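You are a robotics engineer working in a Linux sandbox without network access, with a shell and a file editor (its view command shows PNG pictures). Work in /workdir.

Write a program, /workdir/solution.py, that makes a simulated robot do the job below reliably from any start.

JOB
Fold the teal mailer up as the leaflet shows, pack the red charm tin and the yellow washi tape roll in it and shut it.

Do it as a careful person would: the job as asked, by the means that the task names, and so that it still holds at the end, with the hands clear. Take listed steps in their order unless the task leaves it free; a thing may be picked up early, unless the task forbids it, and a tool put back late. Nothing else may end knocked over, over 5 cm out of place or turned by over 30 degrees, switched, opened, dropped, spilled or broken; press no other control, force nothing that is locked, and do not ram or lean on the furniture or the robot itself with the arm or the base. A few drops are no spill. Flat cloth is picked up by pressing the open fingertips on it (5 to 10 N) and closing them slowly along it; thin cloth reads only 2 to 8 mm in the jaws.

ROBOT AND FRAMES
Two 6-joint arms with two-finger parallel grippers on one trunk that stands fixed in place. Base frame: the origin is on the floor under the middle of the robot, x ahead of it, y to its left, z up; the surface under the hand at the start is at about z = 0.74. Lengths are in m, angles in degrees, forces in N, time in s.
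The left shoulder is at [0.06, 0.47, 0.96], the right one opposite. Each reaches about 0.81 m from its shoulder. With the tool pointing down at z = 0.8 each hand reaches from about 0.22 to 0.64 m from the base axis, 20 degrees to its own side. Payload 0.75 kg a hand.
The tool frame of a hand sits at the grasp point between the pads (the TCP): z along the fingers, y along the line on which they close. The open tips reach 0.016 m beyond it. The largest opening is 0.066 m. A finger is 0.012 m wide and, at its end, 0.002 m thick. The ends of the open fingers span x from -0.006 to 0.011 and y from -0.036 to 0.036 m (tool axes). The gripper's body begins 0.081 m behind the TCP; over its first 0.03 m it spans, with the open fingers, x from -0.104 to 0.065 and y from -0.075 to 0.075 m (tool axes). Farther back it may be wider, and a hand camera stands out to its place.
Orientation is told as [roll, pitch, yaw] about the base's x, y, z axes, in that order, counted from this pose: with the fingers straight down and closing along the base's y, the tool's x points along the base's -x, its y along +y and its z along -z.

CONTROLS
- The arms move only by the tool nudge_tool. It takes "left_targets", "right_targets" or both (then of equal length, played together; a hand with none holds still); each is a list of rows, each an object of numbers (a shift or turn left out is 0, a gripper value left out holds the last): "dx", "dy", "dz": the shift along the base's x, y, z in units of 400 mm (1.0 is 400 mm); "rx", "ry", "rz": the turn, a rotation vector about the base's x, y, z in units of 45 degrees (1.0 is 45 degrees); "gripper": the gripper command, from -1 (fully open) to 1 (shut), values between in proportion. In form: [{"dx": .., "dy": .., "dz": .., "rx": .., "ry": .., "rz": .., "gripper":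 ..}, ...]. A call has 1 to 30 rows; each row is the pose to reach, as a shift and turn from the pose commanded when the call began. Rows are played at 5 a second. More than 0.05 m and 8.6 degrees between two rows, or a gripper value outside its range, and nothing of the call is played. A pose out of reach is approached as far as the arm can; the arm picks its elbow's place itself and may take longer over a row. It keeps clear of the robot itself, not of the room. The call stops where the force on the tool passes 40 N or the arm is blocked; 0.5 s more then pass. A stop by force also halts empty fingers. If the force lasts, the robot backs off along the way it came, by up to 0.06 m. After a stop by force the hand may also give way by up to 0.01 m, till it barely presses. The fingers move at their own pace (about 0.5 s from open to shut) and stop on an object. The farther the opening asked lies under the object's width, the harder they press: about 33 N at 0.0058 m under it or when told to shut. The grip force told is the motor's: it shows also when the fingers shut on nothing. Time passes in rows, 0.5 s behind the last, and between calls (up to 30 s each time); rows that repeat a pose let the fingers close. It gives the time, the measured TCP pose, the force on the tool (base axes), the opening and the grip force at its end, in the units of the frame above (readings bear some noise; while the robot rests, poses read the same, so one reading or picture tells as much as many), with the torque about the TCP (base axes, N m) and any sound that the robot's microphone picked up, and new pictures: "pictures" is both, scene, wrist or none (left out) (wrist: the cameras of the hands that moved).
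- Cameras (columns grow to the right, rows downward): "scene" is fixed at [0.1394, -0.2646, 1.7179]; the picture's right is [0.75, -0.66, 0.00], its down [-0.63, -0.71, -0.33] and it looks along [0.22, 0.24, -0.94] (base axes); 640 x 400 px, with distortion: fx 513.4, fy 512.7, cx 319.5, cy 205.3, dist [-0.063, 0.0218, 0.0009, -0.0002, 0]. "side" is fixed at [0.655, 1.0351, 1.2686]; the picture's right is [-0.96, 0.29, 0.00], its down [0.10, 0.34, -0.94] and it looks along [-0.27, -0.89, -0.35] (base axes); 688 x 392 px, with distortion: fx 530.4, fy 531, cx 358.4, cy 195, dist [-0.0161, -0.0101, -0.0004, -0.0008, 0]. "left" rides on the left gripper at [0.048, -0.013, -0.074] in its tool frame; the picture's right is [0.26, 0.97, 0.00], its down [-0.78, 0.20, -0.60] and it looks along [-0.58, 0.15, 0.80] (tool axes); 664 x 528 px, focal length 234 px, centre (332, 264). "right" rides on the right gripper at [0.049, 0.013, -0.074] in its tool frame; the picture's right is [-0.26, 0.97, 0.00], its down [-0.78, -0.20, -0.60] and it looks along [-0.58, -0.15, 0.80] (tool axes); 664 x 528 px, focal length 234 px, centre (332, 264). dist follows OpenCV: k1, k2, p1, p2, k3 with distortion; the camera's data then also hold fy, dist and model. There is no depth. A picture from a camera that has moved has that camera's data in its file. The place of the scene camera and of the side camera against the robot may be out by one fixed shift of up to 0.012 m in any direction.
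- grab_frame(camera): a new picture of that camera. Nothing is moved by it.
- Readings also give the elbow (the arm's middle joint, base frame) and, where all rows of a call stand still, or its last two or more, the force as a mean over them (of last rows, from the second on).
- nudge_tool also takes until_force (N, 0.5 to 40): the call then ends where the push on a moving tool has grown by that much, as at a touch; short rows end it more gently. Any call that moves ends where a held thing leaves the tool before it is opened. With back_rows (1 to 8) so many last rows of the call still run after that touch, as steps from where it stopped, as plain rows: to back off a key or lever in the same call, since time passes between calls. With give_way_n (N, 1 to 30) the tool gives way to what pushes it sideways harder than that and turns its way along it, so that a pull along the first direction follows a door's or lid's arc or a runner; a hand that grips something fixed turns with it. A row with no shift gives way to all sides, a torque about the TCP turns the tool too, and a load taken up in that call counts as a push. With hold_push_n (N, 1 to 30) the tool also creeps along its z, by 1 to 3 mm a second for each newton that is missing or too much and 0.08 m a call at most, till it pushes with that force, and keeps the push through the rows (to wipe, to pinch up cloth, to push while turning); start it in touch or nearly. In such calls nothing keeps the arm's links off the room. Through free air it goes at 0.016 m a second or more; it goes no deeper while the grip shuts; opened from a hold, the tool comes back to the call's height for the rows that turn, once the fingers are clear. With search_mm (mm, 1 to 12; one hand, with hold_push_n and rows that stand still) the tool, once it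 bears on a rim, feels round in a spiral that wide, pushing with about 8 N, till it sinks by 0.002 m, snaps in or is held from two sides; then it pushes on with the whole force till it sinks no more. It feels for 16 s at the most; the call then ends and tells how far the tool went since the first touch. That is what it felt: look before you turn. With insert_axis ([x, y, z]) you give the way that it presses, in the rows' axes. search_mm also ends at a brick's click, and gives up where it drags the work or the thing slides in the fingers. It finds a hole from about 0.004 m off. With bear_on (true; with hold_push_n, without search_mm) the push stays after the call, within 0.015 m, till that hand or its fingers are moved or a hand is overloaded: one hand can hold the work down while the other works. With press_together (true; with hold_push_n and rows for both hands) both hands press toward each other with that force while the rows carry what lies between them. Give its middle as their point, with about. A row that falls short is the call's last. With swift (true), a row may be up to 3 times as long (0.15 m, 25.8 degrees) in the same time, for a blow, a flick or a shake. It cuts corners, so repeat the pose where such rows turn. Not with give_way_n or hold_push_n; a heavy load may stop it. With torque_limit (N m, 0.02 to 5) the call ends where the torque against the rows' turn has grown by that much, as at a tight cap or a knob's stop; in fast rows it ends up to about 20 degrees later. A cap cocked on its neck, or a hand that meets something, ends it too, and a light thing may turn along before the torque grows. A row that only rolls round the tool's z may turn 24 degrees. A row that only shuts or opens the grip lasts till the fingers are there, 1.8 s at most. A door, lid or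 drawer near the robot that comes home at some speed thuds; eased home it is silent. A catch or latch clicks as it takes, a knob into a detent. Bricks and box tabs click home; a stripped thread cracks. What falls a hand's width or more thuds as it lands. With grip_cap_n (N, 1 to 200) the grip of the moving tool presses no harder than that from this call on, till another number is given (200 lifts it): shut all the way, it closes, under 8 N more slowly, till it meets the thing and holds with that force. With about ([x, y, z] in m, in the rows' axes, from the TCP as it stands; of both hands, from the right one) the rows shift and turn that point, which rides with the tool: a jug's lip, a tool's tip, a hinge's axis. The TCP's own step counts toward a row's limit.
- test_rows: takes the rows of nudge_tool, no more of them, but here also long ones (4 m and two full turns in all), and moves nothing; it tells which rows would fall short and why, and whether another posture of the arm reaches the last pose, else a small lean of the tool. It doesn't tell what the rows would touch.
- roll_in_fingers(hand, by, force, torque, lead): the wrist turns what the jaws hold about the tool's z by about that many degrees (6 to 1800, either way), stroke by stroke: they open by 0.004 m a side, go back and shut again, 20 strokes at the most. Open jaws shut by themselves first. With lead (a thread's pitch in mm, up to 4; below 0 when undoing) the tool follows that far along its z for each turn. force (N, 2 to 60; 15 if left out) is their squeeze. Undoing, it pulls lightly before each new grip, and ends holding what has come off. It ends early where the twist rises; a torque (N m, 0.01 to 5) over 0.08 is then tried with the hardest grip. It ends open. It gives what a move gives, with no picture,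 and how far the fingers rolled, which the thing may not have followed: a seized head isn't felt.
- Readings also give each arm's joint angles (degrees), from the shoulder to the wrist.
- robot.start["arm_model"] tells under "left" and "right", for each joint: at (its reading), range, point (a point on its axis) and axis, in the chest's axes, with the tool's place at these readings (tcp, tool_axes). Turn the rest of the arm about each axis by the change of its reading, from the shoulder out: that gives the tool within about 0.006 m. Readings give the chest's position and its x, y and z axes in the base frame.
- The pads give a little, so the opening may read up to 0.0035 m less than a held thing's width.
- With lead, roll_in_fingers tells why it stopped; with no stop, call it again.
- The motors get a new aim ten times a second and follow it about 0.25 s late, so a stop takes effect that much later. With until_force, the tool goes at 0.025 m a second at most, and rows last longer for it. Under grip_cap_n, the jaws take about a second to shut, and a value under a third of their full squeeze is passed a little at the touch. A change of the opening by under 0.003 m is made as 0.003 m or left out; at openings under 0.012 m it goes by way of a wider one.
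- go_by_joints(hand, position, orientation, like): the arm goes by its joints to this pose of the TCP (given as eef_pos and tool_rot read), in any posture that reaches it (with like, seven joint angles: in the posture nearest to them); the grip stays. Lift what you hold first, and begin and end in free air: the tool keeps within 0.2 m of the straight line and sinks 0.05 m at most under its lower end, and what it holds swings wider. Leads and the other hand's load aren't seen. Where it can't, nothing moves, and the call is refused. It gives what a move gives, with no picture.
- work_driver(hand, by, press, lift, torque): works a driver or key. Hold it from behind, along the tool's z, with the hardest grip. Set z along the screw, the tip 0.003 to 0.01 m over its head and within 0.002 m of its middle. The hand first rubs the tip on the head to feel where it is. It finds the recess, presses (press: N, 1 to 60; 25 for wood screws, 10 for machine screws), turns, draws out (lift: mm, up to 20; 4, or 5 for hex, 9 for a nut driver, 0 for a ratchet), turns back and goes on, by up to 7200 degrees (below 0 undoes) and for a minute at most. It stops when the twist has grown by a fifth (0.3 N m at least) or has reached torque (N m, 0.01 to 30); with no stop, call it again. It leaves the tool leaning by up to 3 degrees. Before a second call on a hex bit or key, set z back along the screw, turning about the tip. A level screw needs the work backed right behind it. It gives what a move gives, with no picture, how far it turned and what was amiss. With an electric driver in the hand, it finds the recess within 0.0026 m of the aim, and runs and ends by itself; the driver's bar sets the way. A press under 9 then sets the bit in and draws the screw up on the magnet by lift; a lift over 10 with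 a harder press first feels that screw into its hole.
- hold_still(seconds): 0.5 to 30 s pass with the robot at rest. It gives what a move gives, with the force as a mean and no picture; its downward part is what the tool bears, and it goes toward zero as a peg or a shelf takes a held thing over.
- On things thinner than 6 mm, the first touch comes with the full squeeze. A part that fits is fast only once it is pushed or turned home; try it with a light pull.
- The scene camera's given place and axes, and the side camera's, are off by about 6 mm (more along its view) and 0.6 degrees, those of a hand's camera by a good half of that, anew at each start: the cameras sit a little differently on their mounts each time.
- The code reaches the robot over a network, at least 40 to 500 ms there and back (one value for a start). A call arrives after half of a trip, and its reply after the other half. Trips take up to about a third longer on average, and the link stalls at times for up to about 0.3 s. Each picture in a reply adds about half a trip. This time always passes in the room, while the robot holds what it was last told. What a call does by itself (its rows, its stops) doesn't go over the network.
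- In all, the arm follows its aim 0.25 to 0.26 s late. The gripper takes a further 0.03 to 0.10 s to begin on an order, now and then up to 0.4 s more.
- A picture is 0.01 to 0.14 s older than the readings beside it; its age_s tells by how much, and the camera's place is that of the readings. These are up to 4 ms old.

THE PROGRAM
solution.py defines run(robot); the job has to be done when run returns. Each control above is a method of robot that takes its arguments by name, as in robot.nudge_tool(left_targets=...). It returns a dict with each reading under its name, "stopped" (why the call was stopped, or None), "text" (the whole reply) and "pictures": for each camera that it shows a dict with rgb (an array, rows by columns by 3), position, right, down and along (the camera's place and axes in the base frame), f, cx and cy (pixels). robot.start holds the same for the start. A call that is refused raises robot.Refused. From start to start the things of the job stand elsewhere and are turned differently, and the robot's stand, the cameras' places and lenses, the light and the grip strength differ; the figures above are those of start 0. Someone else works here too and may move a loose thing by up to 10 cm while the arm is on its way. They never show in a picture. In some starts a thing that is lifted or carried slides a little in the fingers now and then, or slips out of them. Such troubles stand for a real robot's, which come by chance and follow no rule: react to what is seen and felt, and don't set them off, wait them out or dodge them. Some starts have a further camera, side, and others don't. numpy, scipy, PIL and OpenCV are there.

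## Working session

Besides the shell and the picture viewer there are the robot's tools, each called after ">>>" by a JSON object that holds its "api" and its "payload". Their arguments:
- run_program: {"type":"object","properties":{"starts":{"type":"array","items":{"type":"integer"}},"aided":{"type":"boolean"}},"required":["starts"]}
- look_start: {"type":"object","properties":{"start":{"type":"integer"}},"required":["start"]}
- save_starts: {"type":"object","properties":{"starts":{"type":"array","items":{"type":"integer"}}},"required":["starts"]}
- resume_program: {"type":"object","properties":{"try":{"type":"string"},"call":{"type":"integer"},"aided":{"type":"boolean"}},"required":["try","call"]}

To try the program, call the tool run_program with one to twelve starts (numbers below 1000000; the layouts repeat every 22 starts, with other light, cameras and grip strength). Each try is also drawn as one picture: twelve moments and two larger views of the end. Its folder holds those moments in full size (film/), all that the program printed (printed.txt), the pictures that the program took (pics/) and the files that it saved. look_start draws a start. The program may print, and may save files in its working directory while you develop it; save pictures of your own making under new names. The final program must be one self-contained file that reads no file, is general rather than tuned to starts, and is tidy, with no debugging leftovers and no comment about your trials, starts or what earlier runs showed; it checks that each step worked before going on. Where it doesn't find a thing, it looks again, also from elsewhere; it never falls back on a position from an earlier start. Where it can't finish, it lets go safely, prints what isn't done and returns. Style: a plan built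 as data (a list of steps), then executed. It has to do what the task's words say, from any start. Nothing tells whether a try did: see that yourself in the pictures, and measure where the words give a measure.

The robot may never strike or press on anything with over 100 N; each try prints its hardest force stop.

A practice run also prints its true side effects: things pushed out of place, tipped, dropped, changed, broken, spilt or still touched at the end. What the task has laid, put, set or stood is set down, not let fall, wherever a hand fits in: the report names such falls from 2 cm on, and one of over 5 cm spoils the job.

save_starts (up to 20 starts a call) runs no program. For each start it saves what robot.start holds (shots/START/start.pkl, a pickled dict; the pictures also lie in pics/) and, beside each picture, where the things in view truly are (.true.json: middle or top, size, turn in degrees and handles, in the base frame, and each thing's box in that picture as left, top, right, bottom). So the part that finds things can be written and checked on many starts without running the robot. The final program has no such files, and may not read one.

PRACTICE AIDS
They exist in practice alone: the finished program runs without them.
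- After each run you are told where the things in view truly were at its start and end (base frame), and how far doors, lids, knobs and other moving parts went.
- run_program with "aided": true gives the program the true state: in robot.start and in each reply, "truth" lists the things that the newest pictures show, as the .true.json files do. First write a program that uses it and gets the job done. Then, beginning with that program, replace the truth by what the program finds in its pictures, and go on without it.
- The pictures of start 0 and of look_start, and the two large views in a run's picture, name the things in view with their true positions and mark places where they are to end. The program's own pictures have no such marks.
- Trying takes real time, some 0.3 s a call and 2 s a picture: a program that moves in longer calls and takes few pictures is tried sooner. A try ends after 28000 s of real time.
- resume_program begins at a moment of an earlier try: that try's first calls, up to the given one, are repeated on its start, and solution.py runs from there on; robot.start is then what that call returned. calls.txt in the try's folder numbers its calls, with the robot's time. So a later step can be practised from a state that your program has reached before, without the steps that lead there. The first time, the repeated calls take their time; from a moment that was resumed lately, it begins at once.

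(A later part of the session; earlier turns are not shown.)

```bash
cd /workdir && ls && cat lib4.py
```

```text
an1.py
an2.py
an3.py
e1.py
e10.py
e11.py
e12.py
e13.py
e14.py
e15.py
e16.py
e17.py
e18.py
e19.py
e2.py
e20.py
e21.py
e22.py
e3.py
e4.py
e5.py
e6.py
e7.py
e8.py
e9.py
geo.py
hand.py
kin.py
kinlib.py
lib0.py
lib1.py
lib2.py
lib3.py
lib4.py
model.py
mont.py
opt.py
ov.py
p1.py
pics
res.py
resume.pkl
runs
shots
solution.py
start0
steps.py
util.py
v
import numpy as np, cv2, pickle, time, os, re
from scipy.spatial.transform import Rotation as Rot
np.set_printoptions(precision=1, suppress=True, linewidth=200)
R0=np.diag([-1.,1.,-1.])
X,Y,Z=np.eye(3)
def rot(ax,deg): return Rot.from_rotvec(np.asarray(ax,float)*np.radians(deg)).as_matrix()
def rpy2R(r): return Rot.from_euler('xyz',r,degrees=True).as_matrix()@R0
def cs(a): return np.cos(np.radians(a))
def sn(a): return np.sin(np.radians(a))
SIDES=('left','right'); SGN={'left':1,'right':-1}
TIP=np.array([0.002,0,0.016])
SH={'left':np.array([0.06,0.47,0.96]),'right':np.array([0.06,-0.47,0.96])}
L1,L2,L3=0.3059,0.3003,0.1997
KP=np.array([78,180,300,50,80,15.])
def ik(h,p,R,near=None,flip=None):
    w=p-L3*R[:,2]-SH[h]; az=np.arctan2(w[1],w[0]); r=np.hypot(w[0],w[1]); d=min(np.linalg.norm(w),L1+L2-1e-6)
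    a=np.arctan2(r,w[2])-np.arccos((L1**2+d**2-L2**2)/(2*L1*d))
    b=np.arctan2(r,w[2])+np.arccos((L2**2+d**2-L1**2)/(2*L2*d))
    q2=np.degrees(a)-11.31; q4=np.degrees(b)-q2
    F=rot(Z,np.degrees(az))@rot(Y,np.degrees(b))
    q5,q6,q7=Rot.from_matrix(F.T@R).as_euler('ZYZ',degrees=True); s=-SGN[h]
    q=np.array([s*np.degrees(az),q2,q4,s*q5,q6,s*q7])
    if near is None:
        return (q*[1,1,1,1,-1,1]+[0,0,0,180,0,180]+180)%360-180 if flip or (flip is None and abs(q[3])>150) else q
    c=[near+(x-near+180)%360-180 for x in (q,q*[1,1,1,1,-1,1]+[0,0,0,180,0,180])]
    return min(c,key=lambda x:np.abs(x-near).sum())
def chain(h,q):
    s=-SGN[h]; A=rot(Z,s*q[0]); y=A[:,1]; o=SH[h]
    e=o+A@rot(Y,q[1]+11.31)@Z*L1; F=A@rot(Y,q[1]+q[2]); w=e+F[:,2]*L2
    G=F@rot(Z,s*q[3]); H=G@rot(Y,q[4]); R=H@rot(Z,s*q[5])
    return np.array([s*Z,y,y,s*F[:,2],G[:,1],s*H[:,2]]),np.array([o,o,e,w,w,w]),w+L3*R[:,2],R
def fk(h,q): return chain(h,q)[2:]
def torques(h,q,at,F,M=(0,0,0)):
    ax,pt,p,R=chain(h,q); return np.cross(ax,p+R@at-pt)@F+ax@np.array(M,float)
def slack(h,q):
    """each joint's sag under the arm's weight and its dead band (degrees)"""
    ax,pt,p,R=chain(h,q); t=lambda arm: (np.cross(arm,-Z)*ax).sum(1)
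    e,w,z=t(pt[2]-pt),t(pt[3]-pt),t(R[:,2]*0.1)
    sag=e*[0,2.09,0,0,0,0]+w*[0,1.48,1.59,0,0,0]+z*[0,2.1,1.26,5.07,2.44,0]
    return sag,np.array([0.14,0.28+0.45*sag[1],0.37,0.19,0.22,0.15])
SHORT={'front wall':'F','back wall':'B','lid':'Lid','tuck flap':'T','left front ear':'eLF','right front ear':'eRF','left back ear':'eLB','right back ear':'eRB','left outer wall':'oL','left wall top':'tL','left inner wall':'iL','right outer wall':'oR','right wall top':'tR','right inner wall':'iR','left lid wing':'wL','right lid wing':'wR'}
def ori(lean_az,lean,spin=0):
    return rot(rot(Z,lean_az)@Y,lean)@rot(Z,spin)@R0
def slerp(Ra,Rb,t): return Rot.from_rotvec(t*Rot.from_matrix(Rb@Ra.T).as_rotvec()).as_matrix()@Ra
def W(p,R,g=None,y=0,F=(0,0,0),M=(0,0,0)):
    """waypoint: tip (mm), axes, grip command, finger offset (mm), force and moment exerted"""
    return dict(p=np.array(p,float),R=R,g=g,y=y,F=np.array(F,float),M=np.array(M,float))
def opening(mm): return 1-mm/33
class Bot:
    def __init__(s,robot):
        s.r=robot; s.last=robot.start; s.truth={}; s.note(s.last); s.log=[]
        s.variant=int(os.getcwd().split('start')[-1].split('_')[0])//22
        s.off={h:np.zeros(3) for h in SIDES}; s.cmd={}; s.aim={}; s.q={}; s.dir={}; s.load={}
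        for h in SIDES: s.resync(h,sag=True)
        if os.path.exists('/workdir/resume.pkl') and robot.start['clock']>0:
            st=pickle.load(open('/workdir/resume.pkl','rb'))
            for k,v in st.items(): setattr(s,k,v)
            s.note(s.last)
        else: s.frame(); s.n=0
        s.hist={}
    def keep(s):
        s.n+=1
        s.hist[s.n]=pickle.loads(pickle.dumps({k:getattr(s,k) for k in ('off','cmd','aim','q','dir','o','M','n','truth','load')}))
        s.log.append({h:dict(qc=ik(h,*s.cmd[h],s.qm(h)),q=s.qm(h),f=s.last[h+'_wrist_force'],m=s.last[h+'_moment']) for h in SIDES})
        pickle.dump(s.hist,open('hist.pkl','wb')); pickle.dump(s.log,open('log.pkl','wb'))
    def resync(s,h,sag=False):
        s.aim[h]=(s.pos(h),s.R(h)); s.q[h]=s.qm(h); s.dir[h]=np.zeros(6); s.load[h]=np.zeros(9)
        s.cmd[h]=fk(h,s.q[h]-slack(h,s.q[h])[0]) if sag else s.aim[h]
    def home(s,h,p,R,load=None,flip=None):
        q=ik(h,p,R,flip=flip); sag,band=slack(h,q); dr=np.clip((q-s.qm(h))/0.5,-1,1); pc,Rc=fk(h,q-sag+band*dr)
        rpy=Rot.from_matrix(Rc@R0).as_euler('xyz',degrees=True)
        s.note(s.r.go_by_joints(hand=h,position=list(map(float,pc)),orientation=rpy.tolist(),like=np.insert(q,2,0).tolist()))
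        s.aim[h]=(p,R); s.q[h]=q; s.dir[h]=dr; s.load[h]=np.zeros(9) if load is None else load; s.cmd[h]=(pc,Rc); s.keep()
        if np.abs(s.qm(h)-q).max()>3: print('posture',h,q,s.qm(h))
    def settle(s,h,d):
        """shift the aim by d (mm) to where contact holds the hand; the command stays"""
        s.aim[h]=(s.aim[h][0]+s.M@d/1000,s.aim[h][1]); s.q[h]=ik(h,*s.aim[h],s.q[h])
    def jump(s,h,w,flip=None):
        p,R,ld=s.pose(h,w); q=ik(h,p,R,flip=flip)
        if np.abs(q-s.q[h])[[3,5]].max()>100:
            wrist=np.array([0.34,SGN[h]*0.3,1.12]); high=ik(h,wrist+L3*R0[:,2],R0)
            for t in (s.q[h],q):
                k=np.r_[high[:3],t[3],np.clip(t[4],-25,25),t[5]]; s.home(h,*fk(h,k),flip=k[4]<0)
        s.home(h,p,R,ld,flip)
    def qm(s,h): return ik(h,s.pos(h),s.R(h),np.array(s.last[h+'_joint angles'])[[0,1,3,4,5,6]])
    def frame(s):
        m=s.truth['teal mailer']; s.o=np.array(m['centre'][:2]+[0.74]); s.M=rot(Z,(m['yaw']+180)%180-90)
    def note(s,rep):
        if 'left_eef_pos' in rep: s.last=rep
        s.fresh=[]
        for t in rep.get('truth',[]) or []:
            s.truth[t['name']]=t; s.fresh.append(t['name'])
    def ang(s,k): return next(s.truth['teal mailer '+n]['now'] for n in SHORT if SHORT[n]==k)
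    def pos(s,h): return np.array(s.last[h+'_eef_pos'])
    def R(s,h): return rpy2R(s.last[h+'_tool_rot'])
    def tip(s,h,y=0): return s.M.T@(s.pos(h)+s.R(h)@(TIP+[0,y/1000,0])-s.o)*1000-s.off[h]
    def lag(s,h): return s.M.T@(s.pos(h)+s.R(h)@TIP-s.aim[h][0]-s.aim[h][1]@TIP)*1000
    def force(s,h):
        """force exerted, from the joints' deflection"""
        q=s.qm(h); sag,band=slack(h,q); tau=KP*np.radians(ik(h,*s.cmd[h],q)+sag-band*s.dir[h]-q)
        J=np.array([torques(h,q,s.load[h][6:] if s.load[h][8] else TIP,e) for e in np.eye(3)]).T; w=1/(KP*band)
        return s.M.T@np.linalg.lstsq(J*w[:,None],tau*w,rcond=None)[0]
    def pose(s,h,w):
        R=s.M@w['R']; at=TIP+[0,w['y']/1000,0]
        return s.o+s.M@(w['p']+s.off[h])/1000-R@at,R,np.r_[s.M@w['F'],s.M@w['M'],at]
    def show(s,tag='',hands=SIDES):
        m=s.truth['teal mailer']
        seen=s.__dict__.setdefault('seen',{}); ch=[n for n in sorted(s.fresh) if n[12:] in SHORT and abs(s.truth[n]['now']-seen.get(n,0))>1.5]
        a=' '.join(f"{SHORT[n[12:]]}={s.truth[n]['now']:.0f}" for n in ch); seen.update({n:s.truth[n]['now'] for n in ch})
        d=s.M.T@(np.array(m['centre'])-s.o)*1000
        I=lambda v:','.join(f'{x:.0f}' for x in np.round(v)+0)
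        t=' '.join(f"{h[0]}:e({I(s.lag(h))}) F({I(s.force(h))}){np.linalg.norm(s.last[h+'_wrist_force']):.0f}" for h in hands)
        print(f"{s.n} {tag}|{t}|{I(d)} y{(m['yaw']+180)%180-90-np.degrees(np.arctan2(s.M[1,0],s.M[0,0])):.0f}"+(f" t{m['tilt']}" if m['tilt'] else '')+f"|{a}")
    def play(s,paths,**kw):
        n=max(len(p) for p in paths.values())
        paths={h:p+[p[-1]]*(n-len(p)) for h,p in paths.items()}
        for i in range(0,n,30):
            k2=dict(kw); rows={}; new={}; each={h:[] for h in paths}
            if i+30<n: k2.pop('pictures',None)
            for h,path in paths.items():
                q,dr=s.q[h],s.dir[h]; p0,Ra=s.cmd[h]; out=[]; run=0; low=99; ld=s.load[h]; bend=np.degrees(torques(h,q,ld[6:],ld[:3],ld[3:6])/KP)
                for p,R,g,ld in path[i:i+30]:
                    q1=ik(h,p,R,q); bend1=np.degrees(torques(h,q1,ld[6:],ld[:3],ld[3:6])/KP)
                    dr=np.clip(dr+(q1-q+0.2*(bend1-bend))/0.12,-1,1); q,bend=q1,bend1
                    sag,band=slack(h,q); low=min(low,abs(q[4]))
                    pc,Rc=fk(h,q-sag+band*dr+bend)
                    row=dict(zip(('dx','dy','dz','rx','ry','rz'),map(float,np.r_[(pc-p0)/0.4,Rot.from_matrix(Rc@Ra.T).as_rotvec(degrees=True)/45])))
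                    if g is not None: row['gripper']=float(g)
                    out.append(row); each[h].append((q,dr,(pc,Rc),(p,R),ld))
                if low<10: print('  ! singular',h,low)
                rows[h+'_targets']=out; new[h]=(q,dr,(pc,Rc),(p,R),ld,run)
            rep=s.r.nudge_tool(**rows,**k2); s.note(rep)
            bad=None
            for l in rep['text'].split('\n'):
                if 'reach' in l or 'sound' in l or 'heard' in l or 'click' in l: print('  !',l[:150])
                if 'out of reach' in l: bad=int(re.search(r'row (\d+)',l).group(1))
            for h in paths: s.q[h],s.dir[h],s.cmd[h],s.aim[h],s.load[h]=new[h][:5] if bad is None else each[h][bad-1]
            if rep['stopped']:
                print('  STOPPED',str(rep['stopped'])[:90])
                for h in SIDES: s.resync(h,sag=True)
            if rep['stopped'] or bad: s.keep(); break
            s.keep()
        return rep
    def go(s,step=25,astep=6,fstep=3,rest=1,**kw):
        tg={h:kw.pop(h) for h in SIDES if h in kw}
        tg={h:(t if isinstance(t,list) else [t]) for h,t in tg.items()}
        N=max(len(t) for t in tg.values()); tg={h:t+[t[-1]]*(N-len(t)) for h,t in tg.items()}
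        paths={h:[] for h in tg}; cur={h:(*s.aim[h],s.load[h]) for h in tg}
        for k in range(N):
            nxt={h:s.pose(h,t[k]) for h,t in tg.items()}
            n=int(np.ceil(max(max(np.linalg.norm(nxt[h][0]-cur[h][0])*1000/step,np.degrees(Rot.from_matrix(nxt[h][1]@cur[h][1].T).magnitude())/astep,np.linalg.norm((nxt[h][2]-cur[h][2])[:3]*[1,1,0.5])/fstep,0.5) for h in tg)))
            for h,t in tg.items():
                (p0,Ra,la),(p,R,lb)=cur[h],nxt[h]; at=lb[6:]
                for j in range(1,n+1):
                    a=j/n; Rj=slerp(Ra,R,a); paths[h].append(((p0+Ra@at)*(1-a)+(p+R@at)*a-Rj@at,Rj,t[k]['g'],np.r_[(la*(1-a)+lb*a)[:6],at]))
                cur[h]=nxt[h]
        return s.play({h:p+[p[-1]]*rest for h,p in paths.items()},**kw)
    def wait(s,t):
        s.note(s.r.hold_still(seconds=t)); s.keep()
    def snap(s,cam):
        s.note(s.r.grab_frame(camera=cam)); s.keep()
    def park(s):
        for h in SIDES: s.home(h,np.array([0.33,SGN[h]*0.25,0.95]),R0)
```

```bash
cd /workdir && cat steps.py
```

```text
def lean(h,az,tilt,spin=0):
    """rail in the plane of the lean when spin=0"""
    return ori(az,tilt,(az-90*SGN[h]+180)%360-180+spin)
def V(*a): return np.array(a,float)
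def other(h): return 'left' if h=='right' else 'right'
def yaw_of(b): return np.degrees(np.arctan2(b.M[1,0],b.M[0,0]))
def aimed(b,h,y=0): return b.M.T@(b.aim[h][0]+b.aim[h][1]@(TIP+[0,y/1000,0])-b.o)*1000-b.off[h]
def shift(b,h,d,g=None): return W(aimed(b,h)+d,b.M.T@b.aim[h][1],g)
def rise(b,hands=SIDES,dz=60): b.go(**{h:shift(b,h,Z*dz) for h in hands},rest=0)
def touch(b,**w):
    """set the fingertips down on their waypoints and learn their height there"""
    b.go(**{h:{**t,'p':t['p']+Z*10,'F':np.zeros(3)} for h,t in w.items()},step=15,rest=0)
    b.go(**{h:{**t,'p':t['p']-Z*1,'F':-5*Z} for h,t in w.items()},step=4)
    for h,t in w.items():
        b.off[h][2]+=b.tip(h,t['y'])[2]-t['p'][2]; b.settle(h,b.tip(h,t['y'])-aimed(b,h,t['y']))
def drag(b,x,y,yaw,flat=False,N=8):
    b.frame(); d=b.M.T@(V(x,y,0.74)-b.o)*1000; da=yaw-yaw_of(b)
    spots=[(-30,170),(0,170),(35,170)]+flat*[(0,120),(35,120),(85,115),(180,108)]
    def room(h,p):
        ends=[b.o+b.M@q/1000 for q in (p,rot(Z,da)@p+d)]
        return min(min(e[0]-0.26,0.57-np.linalg.norm((e-SH[h])[:2]),np.linalg.norm((e-SH[h])[:2])-0.28) for e in ends)
    P={h:max((V(u,SGN[h]*v,3) for u,v in spots),key=lambda p:room(h,p)) for h in SIDES}
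    R={h:rot(Z,-np.clip(yaw_of(b)+da/2,-10,10))@lean(h,SGN[h]*90,5) for h in SIDES}
    for h in SIDES: b.jump(h,W(P[h]+Z*80,R[h]))
    touch(b,**{h:W(P[h],R[h],1) for h in SIDES})
    P={h:b.tip(h) for h in SIDES}; n=int(max(np.linalg.norm(d)/20,abs(da)/8))+1
    at=lambda h,t: rot(Z,da*t)@P[h]+d*t
    def fr(h,t):
        v=at(h,t+0.01)-at(h,t); return 0.3*N*v/np.linalg.norm(v)-N*Z
    b.go(**{h:[W(P[h],R[h],1,F=-N*Z)]+[W(at(h,t),rot(Z,da*t)@R[h],1,F=fr(h,t)) for t in np.linspace(0,1,n+1)] for h in SIDES},step=12,rest=2); b.show('drag')
    b.go(**{h:W(b.tip(h),rot(Z,da)@R[h],1,F=-2*Z) for h in SIDES},rest=0)
    rise(b); b.snap('scene'); b.frame(); print('at',b.o[:2]*1000,yaw_of(b))
class Holder:
    def __init__(s,b,h,p,R,N=11,g=1,up=25):
        s.b,s.h,s.p,s.R,s.N,s.g=b,h,V(*p),R,N,g
        b.jump(h,W(s.p+Z*up,R)); touch(b,**{h:W(s.p,R,g)}); s.p=b.tip(h)
    def __call__(s,f=np.zeros(3),k=0.8): return {s.h:W(s.p,s.R,s.g,F=V(-f[0]*k,-f[1]*k,-s.N))}
    def release(s):
        s.b.go(**{s.h:[W(s.p,s.R,s.g,F=-3*Z),W(s.p+Z*12,s.R,s.g)]},step=8,rest=0)
def lift_edge(b,h,c,az,r,R,H,fa,ft,key,goals=(12,24,36),need=8):
    c=V(*c,0); d=rot(Z,az)@X; y=33*np.sign(R[:,1]@d)
    rad=lambda a: d*cs(a)+Z*sn(a)
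    tan=lambda a: -d*sn(a)+Z*cs(a)
    b.jump(h,W(c+d*(r+9)+Z*40,R,-1,y)); b.go(**{h:W(c+d*(r+9)+Z*25,R,-1,y)},**H(),rest=0)
    for k in range(3):
        touch(b,**{h:W(c+d*(r+9),R,-1,y)})
        b.go(**{h:W(c+d*r,R,-1,y,F=-d*fa-4*Z)},**H(-d*(fa+1),1),step=4,rest=2); b.show('pre')
        t=b.tip(h,y); c1=t-d*r; c1[2]=0; a=0
        for goal in goals:
            f=fa*-rad((a+goal)/2)+min(goal/18,1)*ft*tan(goal)
            b.go(**{h:W(c1+r*rad(goal),R,-1,y,F=f)},**H(f),step=4)
            t=b.tip(h,y)-c1; a=np.degrees(np.arctan2(t[2],t@d))
        b.show(f'a {a:.0f} r {np.hypot(t[2],t@d):.0f}',[h])
        b.go(**{h:[W(c1+r*rad(a)+d*10,R,-1,y),W(c+d*(r+15)+Z*25,R,-1,y)]},**H(),step=8); b.show('rest',[])
        if sum(b.ang(k) for k in key.split('+'))>need: break
def push_over(b,h,c,az,r,R,H,ft,top,key,rr=42):
    c=V(*c,1.5); d=rot(Z,az)@X; y=33*np.sign(R[:,1]@d)
    rad=lambda a: d*cs(a)+Z*sn(a)
    tan=lambda a: -d*sn(a)+Z*cs(a)
    b.go(**{h:[W(c+d*(r+12)+Z*20,R,-1,y),W(c+d*(r+10)+Z*4,R,-1,y),W(c+d*(r-5)+Z*4,R,-1,y,F=-d*2),W(c+rr*rad(25),R,-1,y,F=-d*ft*0.6)]},**H(-d*ft*0.6),step=6); b.show('under',[h])
    for a in (50,75,100,125,top):
        f=tan(a)*ft*(0.3+0.7*a/150)
        b.go(**{h:W(c+rr*rad(a-3),R,-1,y,F=f)},**H(f),step=8); b.show(f'push {a}')
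    b.wait(10); b.show('held',[h])
    b.go(**{h:[W(c+rr*rad(a),R,-1,y) for a in (125,100,75)]},**H(),step=10); b.show('back',[])
S=np.diag([1.,-1,1])
def for_hand(h,w):
    """waypoints are written for the left hand and mirrored for the right"""
    if isinstance(w,list): return [for_hand(h,x) for x in w]
    return w if h=='left' else dict(p=S@w['p'],R=S@w['R']@S,g=w['g'],y=-w['y'],F=S@w['F'],M=-S@w['M'])
def moved(w,d,**k): return {**w,'p':w['p']+V(*d),**k}
def holding(b,h,N=11):
    H=Holder.__new__(Holder); H.b,H.h,H.p,H.R,H.N,H.g=b,h,aimed(b,h),b.M.T@b.aim[h][1],N,1
    return H
def ear_point(su,wall,e,rho=40,z=None,**k):
    p=V(56.5,85,1.5)+rot(-Y,wall)@V(np.interp(e,[0,85,136],[22 if su>0 else 14,18 if su>0 else 16,12]) if z is None else z,rho*cs(e),rho*sn(e)); t=np.clip(e/140,0,1)
    R=lean('left',102+14*t,np.interp(e,[0,85,136],[52,44,47]),3*t) if su>0 else lean('left',96-8*t,41,32*t)
    return W(p*[su,1,1],R,1,**k)
def ear(b,h,su,H):
    key='e'+h[0].upper()+'FB'[su>0]; wall=b.ang('FB'[su>0]); m=lambda w: for_hand(h,w)
    w=ear_point(su,wall,-35,44)
    b.jump(h,m(moved(w,(0,45,30),g=None))); b.go(**{h:m([moved(w,(0,30,10)),w])},**H(),step=12,rest=0)
    ws=m([ear_point(su,min(wall+e/10,87),e,F=V(-su*cs(e),-sn(e),-0.7*(e>90))*(0.5+1.7*e/134)) for e in (0,30,60,85,110,138)])
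    b.go(**{h:ws[:4]},**H(ws[3]['F']),step=9); b.show('mid',[h])
    b.go(**{h:ws[4:]},**H(ws[-1]['F']),step=9); b.show('in',[h]); b.wait(3.5)
    w=ear_point(su,85,60,z=16)
    b.go(**{h:m([ear_point(su,85,100,z=12),w,moved(w,(0,35,30))])},**H(),step=12); b.show(key,[]); assert b.ang(key)>60
def ears(b,h):
    o=other(h); so=SGN[o]; b.snap('scene'); b.frame()
    H=Holder(b,o,(-10,so*15,3),lean(o,so*100,24,180),up=90)
    for su in (1,-1): ear(b,h,su,H)
    return H
def side_lift(b,h,H):
    m=lambda w: for_hand(h,w); c=V(-10,150.5,0); r=61; R=ori(90,12); y=33
    rad=lambda a: V(0,cs(a),sn(a)); tan=lambda a: V(0,-sn(a),cs(a))
    b.jump(h,m(W(c+Y*(r+9)+Z*40,R,-1,y))); b.go(**{h:m(W(c+Y*(r+9)+Z*25,R,-1,y))},**H(),rest=0)
    touch(b,**{h:m(W(c+Y*(r+9),R,-1,y))}); fa=8; ft=2.5
    w=m(W(c+Y*r,R,-1,y,F=-Y*fa-4*Z)); b.go(**{h:w},**H(w['F']*1.1,1),step=4,rest=2); b.show('pre')
    t=b.tip(h,w['y'])*[1,SGN[h],1]; c1=V(t[0],t[1]-r,0); a=0
    for goal in (12,24,36,50):
        w=m(W(c1+r*rad(goal),R,-1,y,F=-fa*rad((a+goal)/2)*(1-goal/120)+min(goal/18,1)*ft*tan(goal)))
        b.go(**{h:w},**H(w['F']),step=4)
        t=b.tip(h,w['y'])*[1,SGN[h],1]-c1; a=np.degrees(np.arctan2(t[2],t[1])); b.show(f'a {a:.0f} r {np.hypot(t[2],t[1]):.0f}',[h])
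    b.go(**{h:m([W(c1+r*rad(a)+Y*10,R,-1,y),W(c+Y*(r+20)+Z*60,R,-1,y)])},**H(),step=10); b.show('rest',[])
def ear_grip(B,e,g,tilt=43,r=28,d=31,**k):
    A=rot(-Y,B)@rot(-X,e); t=rot(Z,-tilt)
    return W(V(56.5,-85,1.5)+A@V(r,-d,0),A@t@np.array([[0,0,-1.],[-1,0,0],[0,1,0]]),g,**k)
def back_over(b):
    h='right'; b.snap('scene'); b.frame(); b.off[h][:]=0
    B0=b.ang('B')+6; e0=b.ang('eRB')-5; w=ear_grip(B0,e0,opening(36)); back=-w['R'][:,2]
    b.jump(h,{**w,'p':w['p']+back*70},True); b.go(right=[{**w,'p':w['p']+back*50},w],step=12); b.show('at',[h])
    b.go(right=[{**w,'g':1}]*4); b.show('grip %.1f'%(b.last['right_width']*1000),[h])
    d=b.M.T@(V(0.412,0,0.74)-b.o)*1000
    def held(B,e,d): M=min(0.1+(B-60)*0.0025,0.35); return moved(ear_grip(B,e,1,M=(0,-M,0),F=(0,0,-M/0.113)),d)
    b.go(right=[held(70,10,0*d),moved(ear_grip(72,10,1),Z*2),moved(ear_grip(72,10,1),d+Z*2),held(75,8,d)],step=12,astep=5); b.show('carried',[h])
    for seg in (((95,0),(120,-10),(135,-18),(151,-25)),):
        b.go(right=[held(B,e,d) for B,e in seg],astep=5); b.show(f'p{seg[-1][0]} %.1f'%(b.last['right_width']*1000),[h])
    b.wait(10); b.show('held',[h])
    b.go(right=[moved(ear_grip(B,e,1),d) for B,e in ((135,-18),(115,-5),(92,8))],astep=6); b.show('up',[h])
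    w=moved(ear_grip(92,8,1),d); b.go(right=[{**w,'g':opening(30)}]*3); b.go(right=shift(b,h,-w['R'][:,2]*70)); b.snap('scene'); b.show('end',[])
def front_wall(b):
    h='right'; b.frame()
    H=Holder(b,'left',(5,58,3),lean('left',90,44),up=70)
    lift_edge(b,h,(-56.5,50),180,58.5,rot(X,18)@ori(180,12,90),H,8,3.5,'F')
    push_over(b,h,(-56.5,25),180,58.5,rot(X,15)@ori(180,22,90),H,6,155,'F')
    rise(b,[h],60); H.release(); b.go(left=shift(b,'left',V(0,80,70)),right=shift(b,h,V(30,-200,30))); b.snap('scene'); b.show('end',[]); assert b.ang('F')>70 and b.truth['teal mailer']['centre'][2]<0.745
def erect(b,h,H):
    m=lambda w: for_hand(h,w); R=ori(90,15)
    b.jump(h,m(W((-100,75,100),R))); w=m(W((-65,60,42),R,1,F=X*2.5))
    b.go(**{h:m([W((-100,60,42),R,1),W((-85,60,42),R,1)])},**H(),step=14,rest=0); b.go(**{h:w},**H(w['F']),step=6,rest=2); b.show('F in',[h])
    b.go(**{h:m([W((-85,65,45),R,1),W((-80,170,110),R,1)])},**H(),step=20,rest=0); b.show('F',[])
    R=ori(80,35,50); b.jump(h,m(W((105,175,125),R)))
    b.go(**{h:m([W((112,112,120),R,1),W((40,108,122),R,1,F=-X)])},**H(),step=12,rest=2); b.show('B in',[h])
    b.go(**{h:m([W((75,112,122),R,1),W((75,190,135),R,1)])},**H(),step=20,rest=0); b.show('B',[])
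def side_R(tilt): return rot(-Y,np.interp(tilt,[0,10,20,30,45],[22,20,12,8,0]))@ori(90,tilt,np.interp(tilt,[8,20,35,45],[0,22,22,0]))
def strip_point(a,r,tilt,gap,finger,f=0,u=-15):
    return W(V(u,88.2+r*cs(a),1.5+r*sn(a)),ori(90,tilt),opening(gap),finger*gap/2,F=V(0,-sn(a),cs(a))*f)
def roll_point(beta,tilt,outer=89.7,f=0,s=36):
    p=V(-25,82,60.6)+rot(X,beta)@V(0,1.5,s); R=side_R(tilt); gap=np.clip((outer-p[1])/R[1,1],0,66)
    return W(p,R,opening(gap),-gap/2,F=-Z*f)
ROLL=[(75,48),(90,41),(105,33),(120,26),(135,20),(150,15),(160,13),(170,12)]
def side_up(b,h,H):
    m=lambda w: for_hand(h,w)
    b.go(**{h:m([strip_point(10,140,42,66,1),strip_point(1.2,136,42,66,1)])},**H(),step=12,rest=0)
    for seg in (((1.5,115,42,66),(5,98,42,66)),((15,86,42,66),(40,82,40,60)),((70,80,38,50),(98,80,38,40))):
        ws=m([strip_point(*p,1,1+p[0]/100) for p in seg]); b.go(**{h:ws},**H(ws[-1]['F']),step=9); b.show(f'u{seg[-1][0]}',[h])
    b.wait(2)
    b.go(**{h:m([strip_point(a,r,42,50,1) for a,r in ((70,85),(45,95),(30,140))])},**H(),step=14,rest=0); b.show('rest',[])
def side_roll(b,h,H):
    m=lambda w: for_hand(h,w)
    b.go(**{h:m([strip_point(36,125,50,66,-1),strip_point(42,95,50,66,-1)])},**H(),step=14,rest=0)
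    ws=m([strip_point(a,80,50,66,-1,1+a/100,u) for a,u in ((55,-17),(80,-20),(105,-24))]); b.go(**{h:ws},**H(ws[-1]['F']),step=8); b.show('over',[h])
    for beta,tilt in ROLL:
        w=m(roll_point(beta,tilt,f=2.5*sn(beta))); b.go(**{h:w},**H(),step=5,astep=3); b.show(f'r{beta} %.0f'%(b.last[h+'_width']*1000),[h])
        assert np.abs(b.lag(h)).max()<18
def side_click(b,h):
    for tilt,gap in ((8,11),(3,9),(-2,6)):
        b.go(**{h:for_hand(h,W((-25,85,25),side_R(tilt),opening(gap)))},astep=2,rest=2); b.show(f'v{tilt} %.1f'%(b.last[h+'_width']*1000),[h])
```

```bash
cd /workdir; echo ------; cat e13.py; echo ------; cat e21.py; echo -----; cat e22.py; cat res.py
```

```text
------
def back_wall(b):
    h='right'
    H=Holder(b,'left',(-17,0,3),lean('left',95,35,-160))
    lift_edge(b,h,(80,-85),-90,52,0,H,6,1.7,'eRB')
    c=V(56.5,0,1.5); rad=lambda a: X*cs(a)+Z*sn(a); tan=lambda a: -X*sn(a)+Z*cs(a)
    R=lambda a: ori(-90,48+min(a,90)/15,min(a,90)); y=-33
    b.jump(h,W((88,-165,25),R(0),-1,y)); touch(b,right=W((88,-150,0),R(0),-1,y))
    b.go(right=[W((88,-150,5),R(0),-1,y),W((90,-130,4),R(0),-1,y),W((96,-100,3.5),R(0),-1,y,F=(0,1,0)),W((98,-70,5),R(0),-1,y,F=(0,4,1))],**H(Y*4),step=8); b.show('wedge')
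    for a in (20,40,60,80,100):
        f=tan(a)*min(1+a/25,4)
        b.go(right=W(c+42*rad(a-4)-Y*68,R(a),-1,y,F=f),**H(f),step=8,astep=5); b.show(f'b{a}',[h])
        if a>30 and b.ang('B')<a-25: return
    b.wait(2); b.snap('side')
    b.go(right=[W(c+42*rad(70)-Y*68,R(70),-1,y),W(c+42*rad(42)-Y*72,R(45),-1,y),W(c+42*rad(42)+V(0,-160,30),R(45),-1,y)],**H(),step=14); b.show('out',[])
    rise(b,['left'],30); b.go(left=shift(b,'left',V(-10,150,60)),right=shift(b,h,V(0,-30,40))); b.snap('scene'); drag(b,0.32,-0.05,-26)
    H=Holder(b,'left',(-25,105,3),lean('left',90,48,-90))
    R=lean(h,-25,50); v=35
    b.go(right=shift(b,h,V(0,-90,30))); b.jump(h,W((150,-190,90),R,1)); b.go(right=[W((175,-130,25),R,1),W((165,0,20),R,1),W(c+48*rad(40)+Y*v,R,1)],**H(),step=14); b.show('behind')
    for a in (70,90,110,130,150):
        f=tan(a)*(2+(a-50)/30)-Z*(a>80)*1.5
        b.go(right=W(c+48*rad(a-4)+Y*v,R,1,F=f),**H(f),step=8); b.show(f'd{a}')
    b.wait(4); b.snap('side'); b.show('held')
    b.go(right=[W(c+48*rad(a)+Y*v,R,1) for a in (120,90,60)],**H(),step=10); b.snap('scene'); b.show('back',[])
def run(robot):
    b=Bot(robot); b.park(); b.snap('scene')
    drag(b,0.33,0.02,-5,True)
    back_wall(b)
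------
def run(robot):
    b=Bot(robot)
    rise(b,['left'],30); b.go(left=shift(b,'left',V(-10,170,80)),right=shift(b,'right',V(0,-30,40)))
    back_over(b); rise(b,['right'],40); front_wall(b)
    H=ears(b,'right'); H.release(); rise(b,['left'],90); b.go(left=shift(b,'left',V(0,160,0)))
    H=ears(b,'left'); b.go(left=shift(b,'left',V(0,40,50)),**H()); erect(b,'left',H); side_lift(b,'left',H); side_up(b,'left',H); side_roll(b,'left',H)
    H.release(); rise(b,['right'],80); b.go(right=shift(b,'right',V(0,-120,0))); b.show('free',['left'])
    side_click(b,'left'); b.snap('scene'); b.snap('left')
    b.go(left=[W((-25,85,25),side_R(0),opening(g)) for g in (12,16,20,25,30,30)]); b.wait(1); b.show('open',[])
-----
def run(robot):
    b=Bot(robot); H=holding(b,'left'); rise(b,['right'],60); b.go(right=shift(b,'right',V(30,-200,30)))
    def st(t): b.snap('left'); b.show(t+' w%.1f g%.0f'%(b.last['left_width']*1000,b.last['left_grasp_force']),['left'])
    st('pressed'); H.release(); b.wait(0.5); st('up12')
    b.go(left=[shift(b,'left',0*Z,opening(g)) for g in (3,3,3,6,6,6)]); st('open6')
    b.go(left=shift(b,'left',V(0,20,20))); st('back')
    b.go(left=shift(b,'left',V(0,60,50))); b.snap('scene'); b.show('end',[]); assert b.truth['teal mailer']['centre'][2]<0.745
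    H=ears(b,'right'); H.release(); rise(b,['left'],90); b.go(left=shift(b,'left',V(0,160,0)))
    H=ears(b,'left'); b.go(left=shift(b,'left',V(0,40,50)),**H()); erect(b,'left',H); side_lift(b,'left',H); side_up(b,'left',H); side_roll(b,'left',H)
    H.release(); rise(b,['right'],80); b.go(right=shift(b,'right',V(0,-120,0))); b.show('free',['left'])
    side_click(b,'left'); b.snap('scene'); b.snap('left')
    b.go(left=[W((-25,85,25),side_R(0),opening(g)) for g in (12,16,20,25,30,30)]); b.wait(1); b.show('open',[])
import pickle,sys
pickle.dump(pickle.load(open(f'/workdir/runs/{sys.argv[1]}/hist.pkl','rb'))[int(sys.argv[2])],open('/workdir/resume.pkl','wb'))
```

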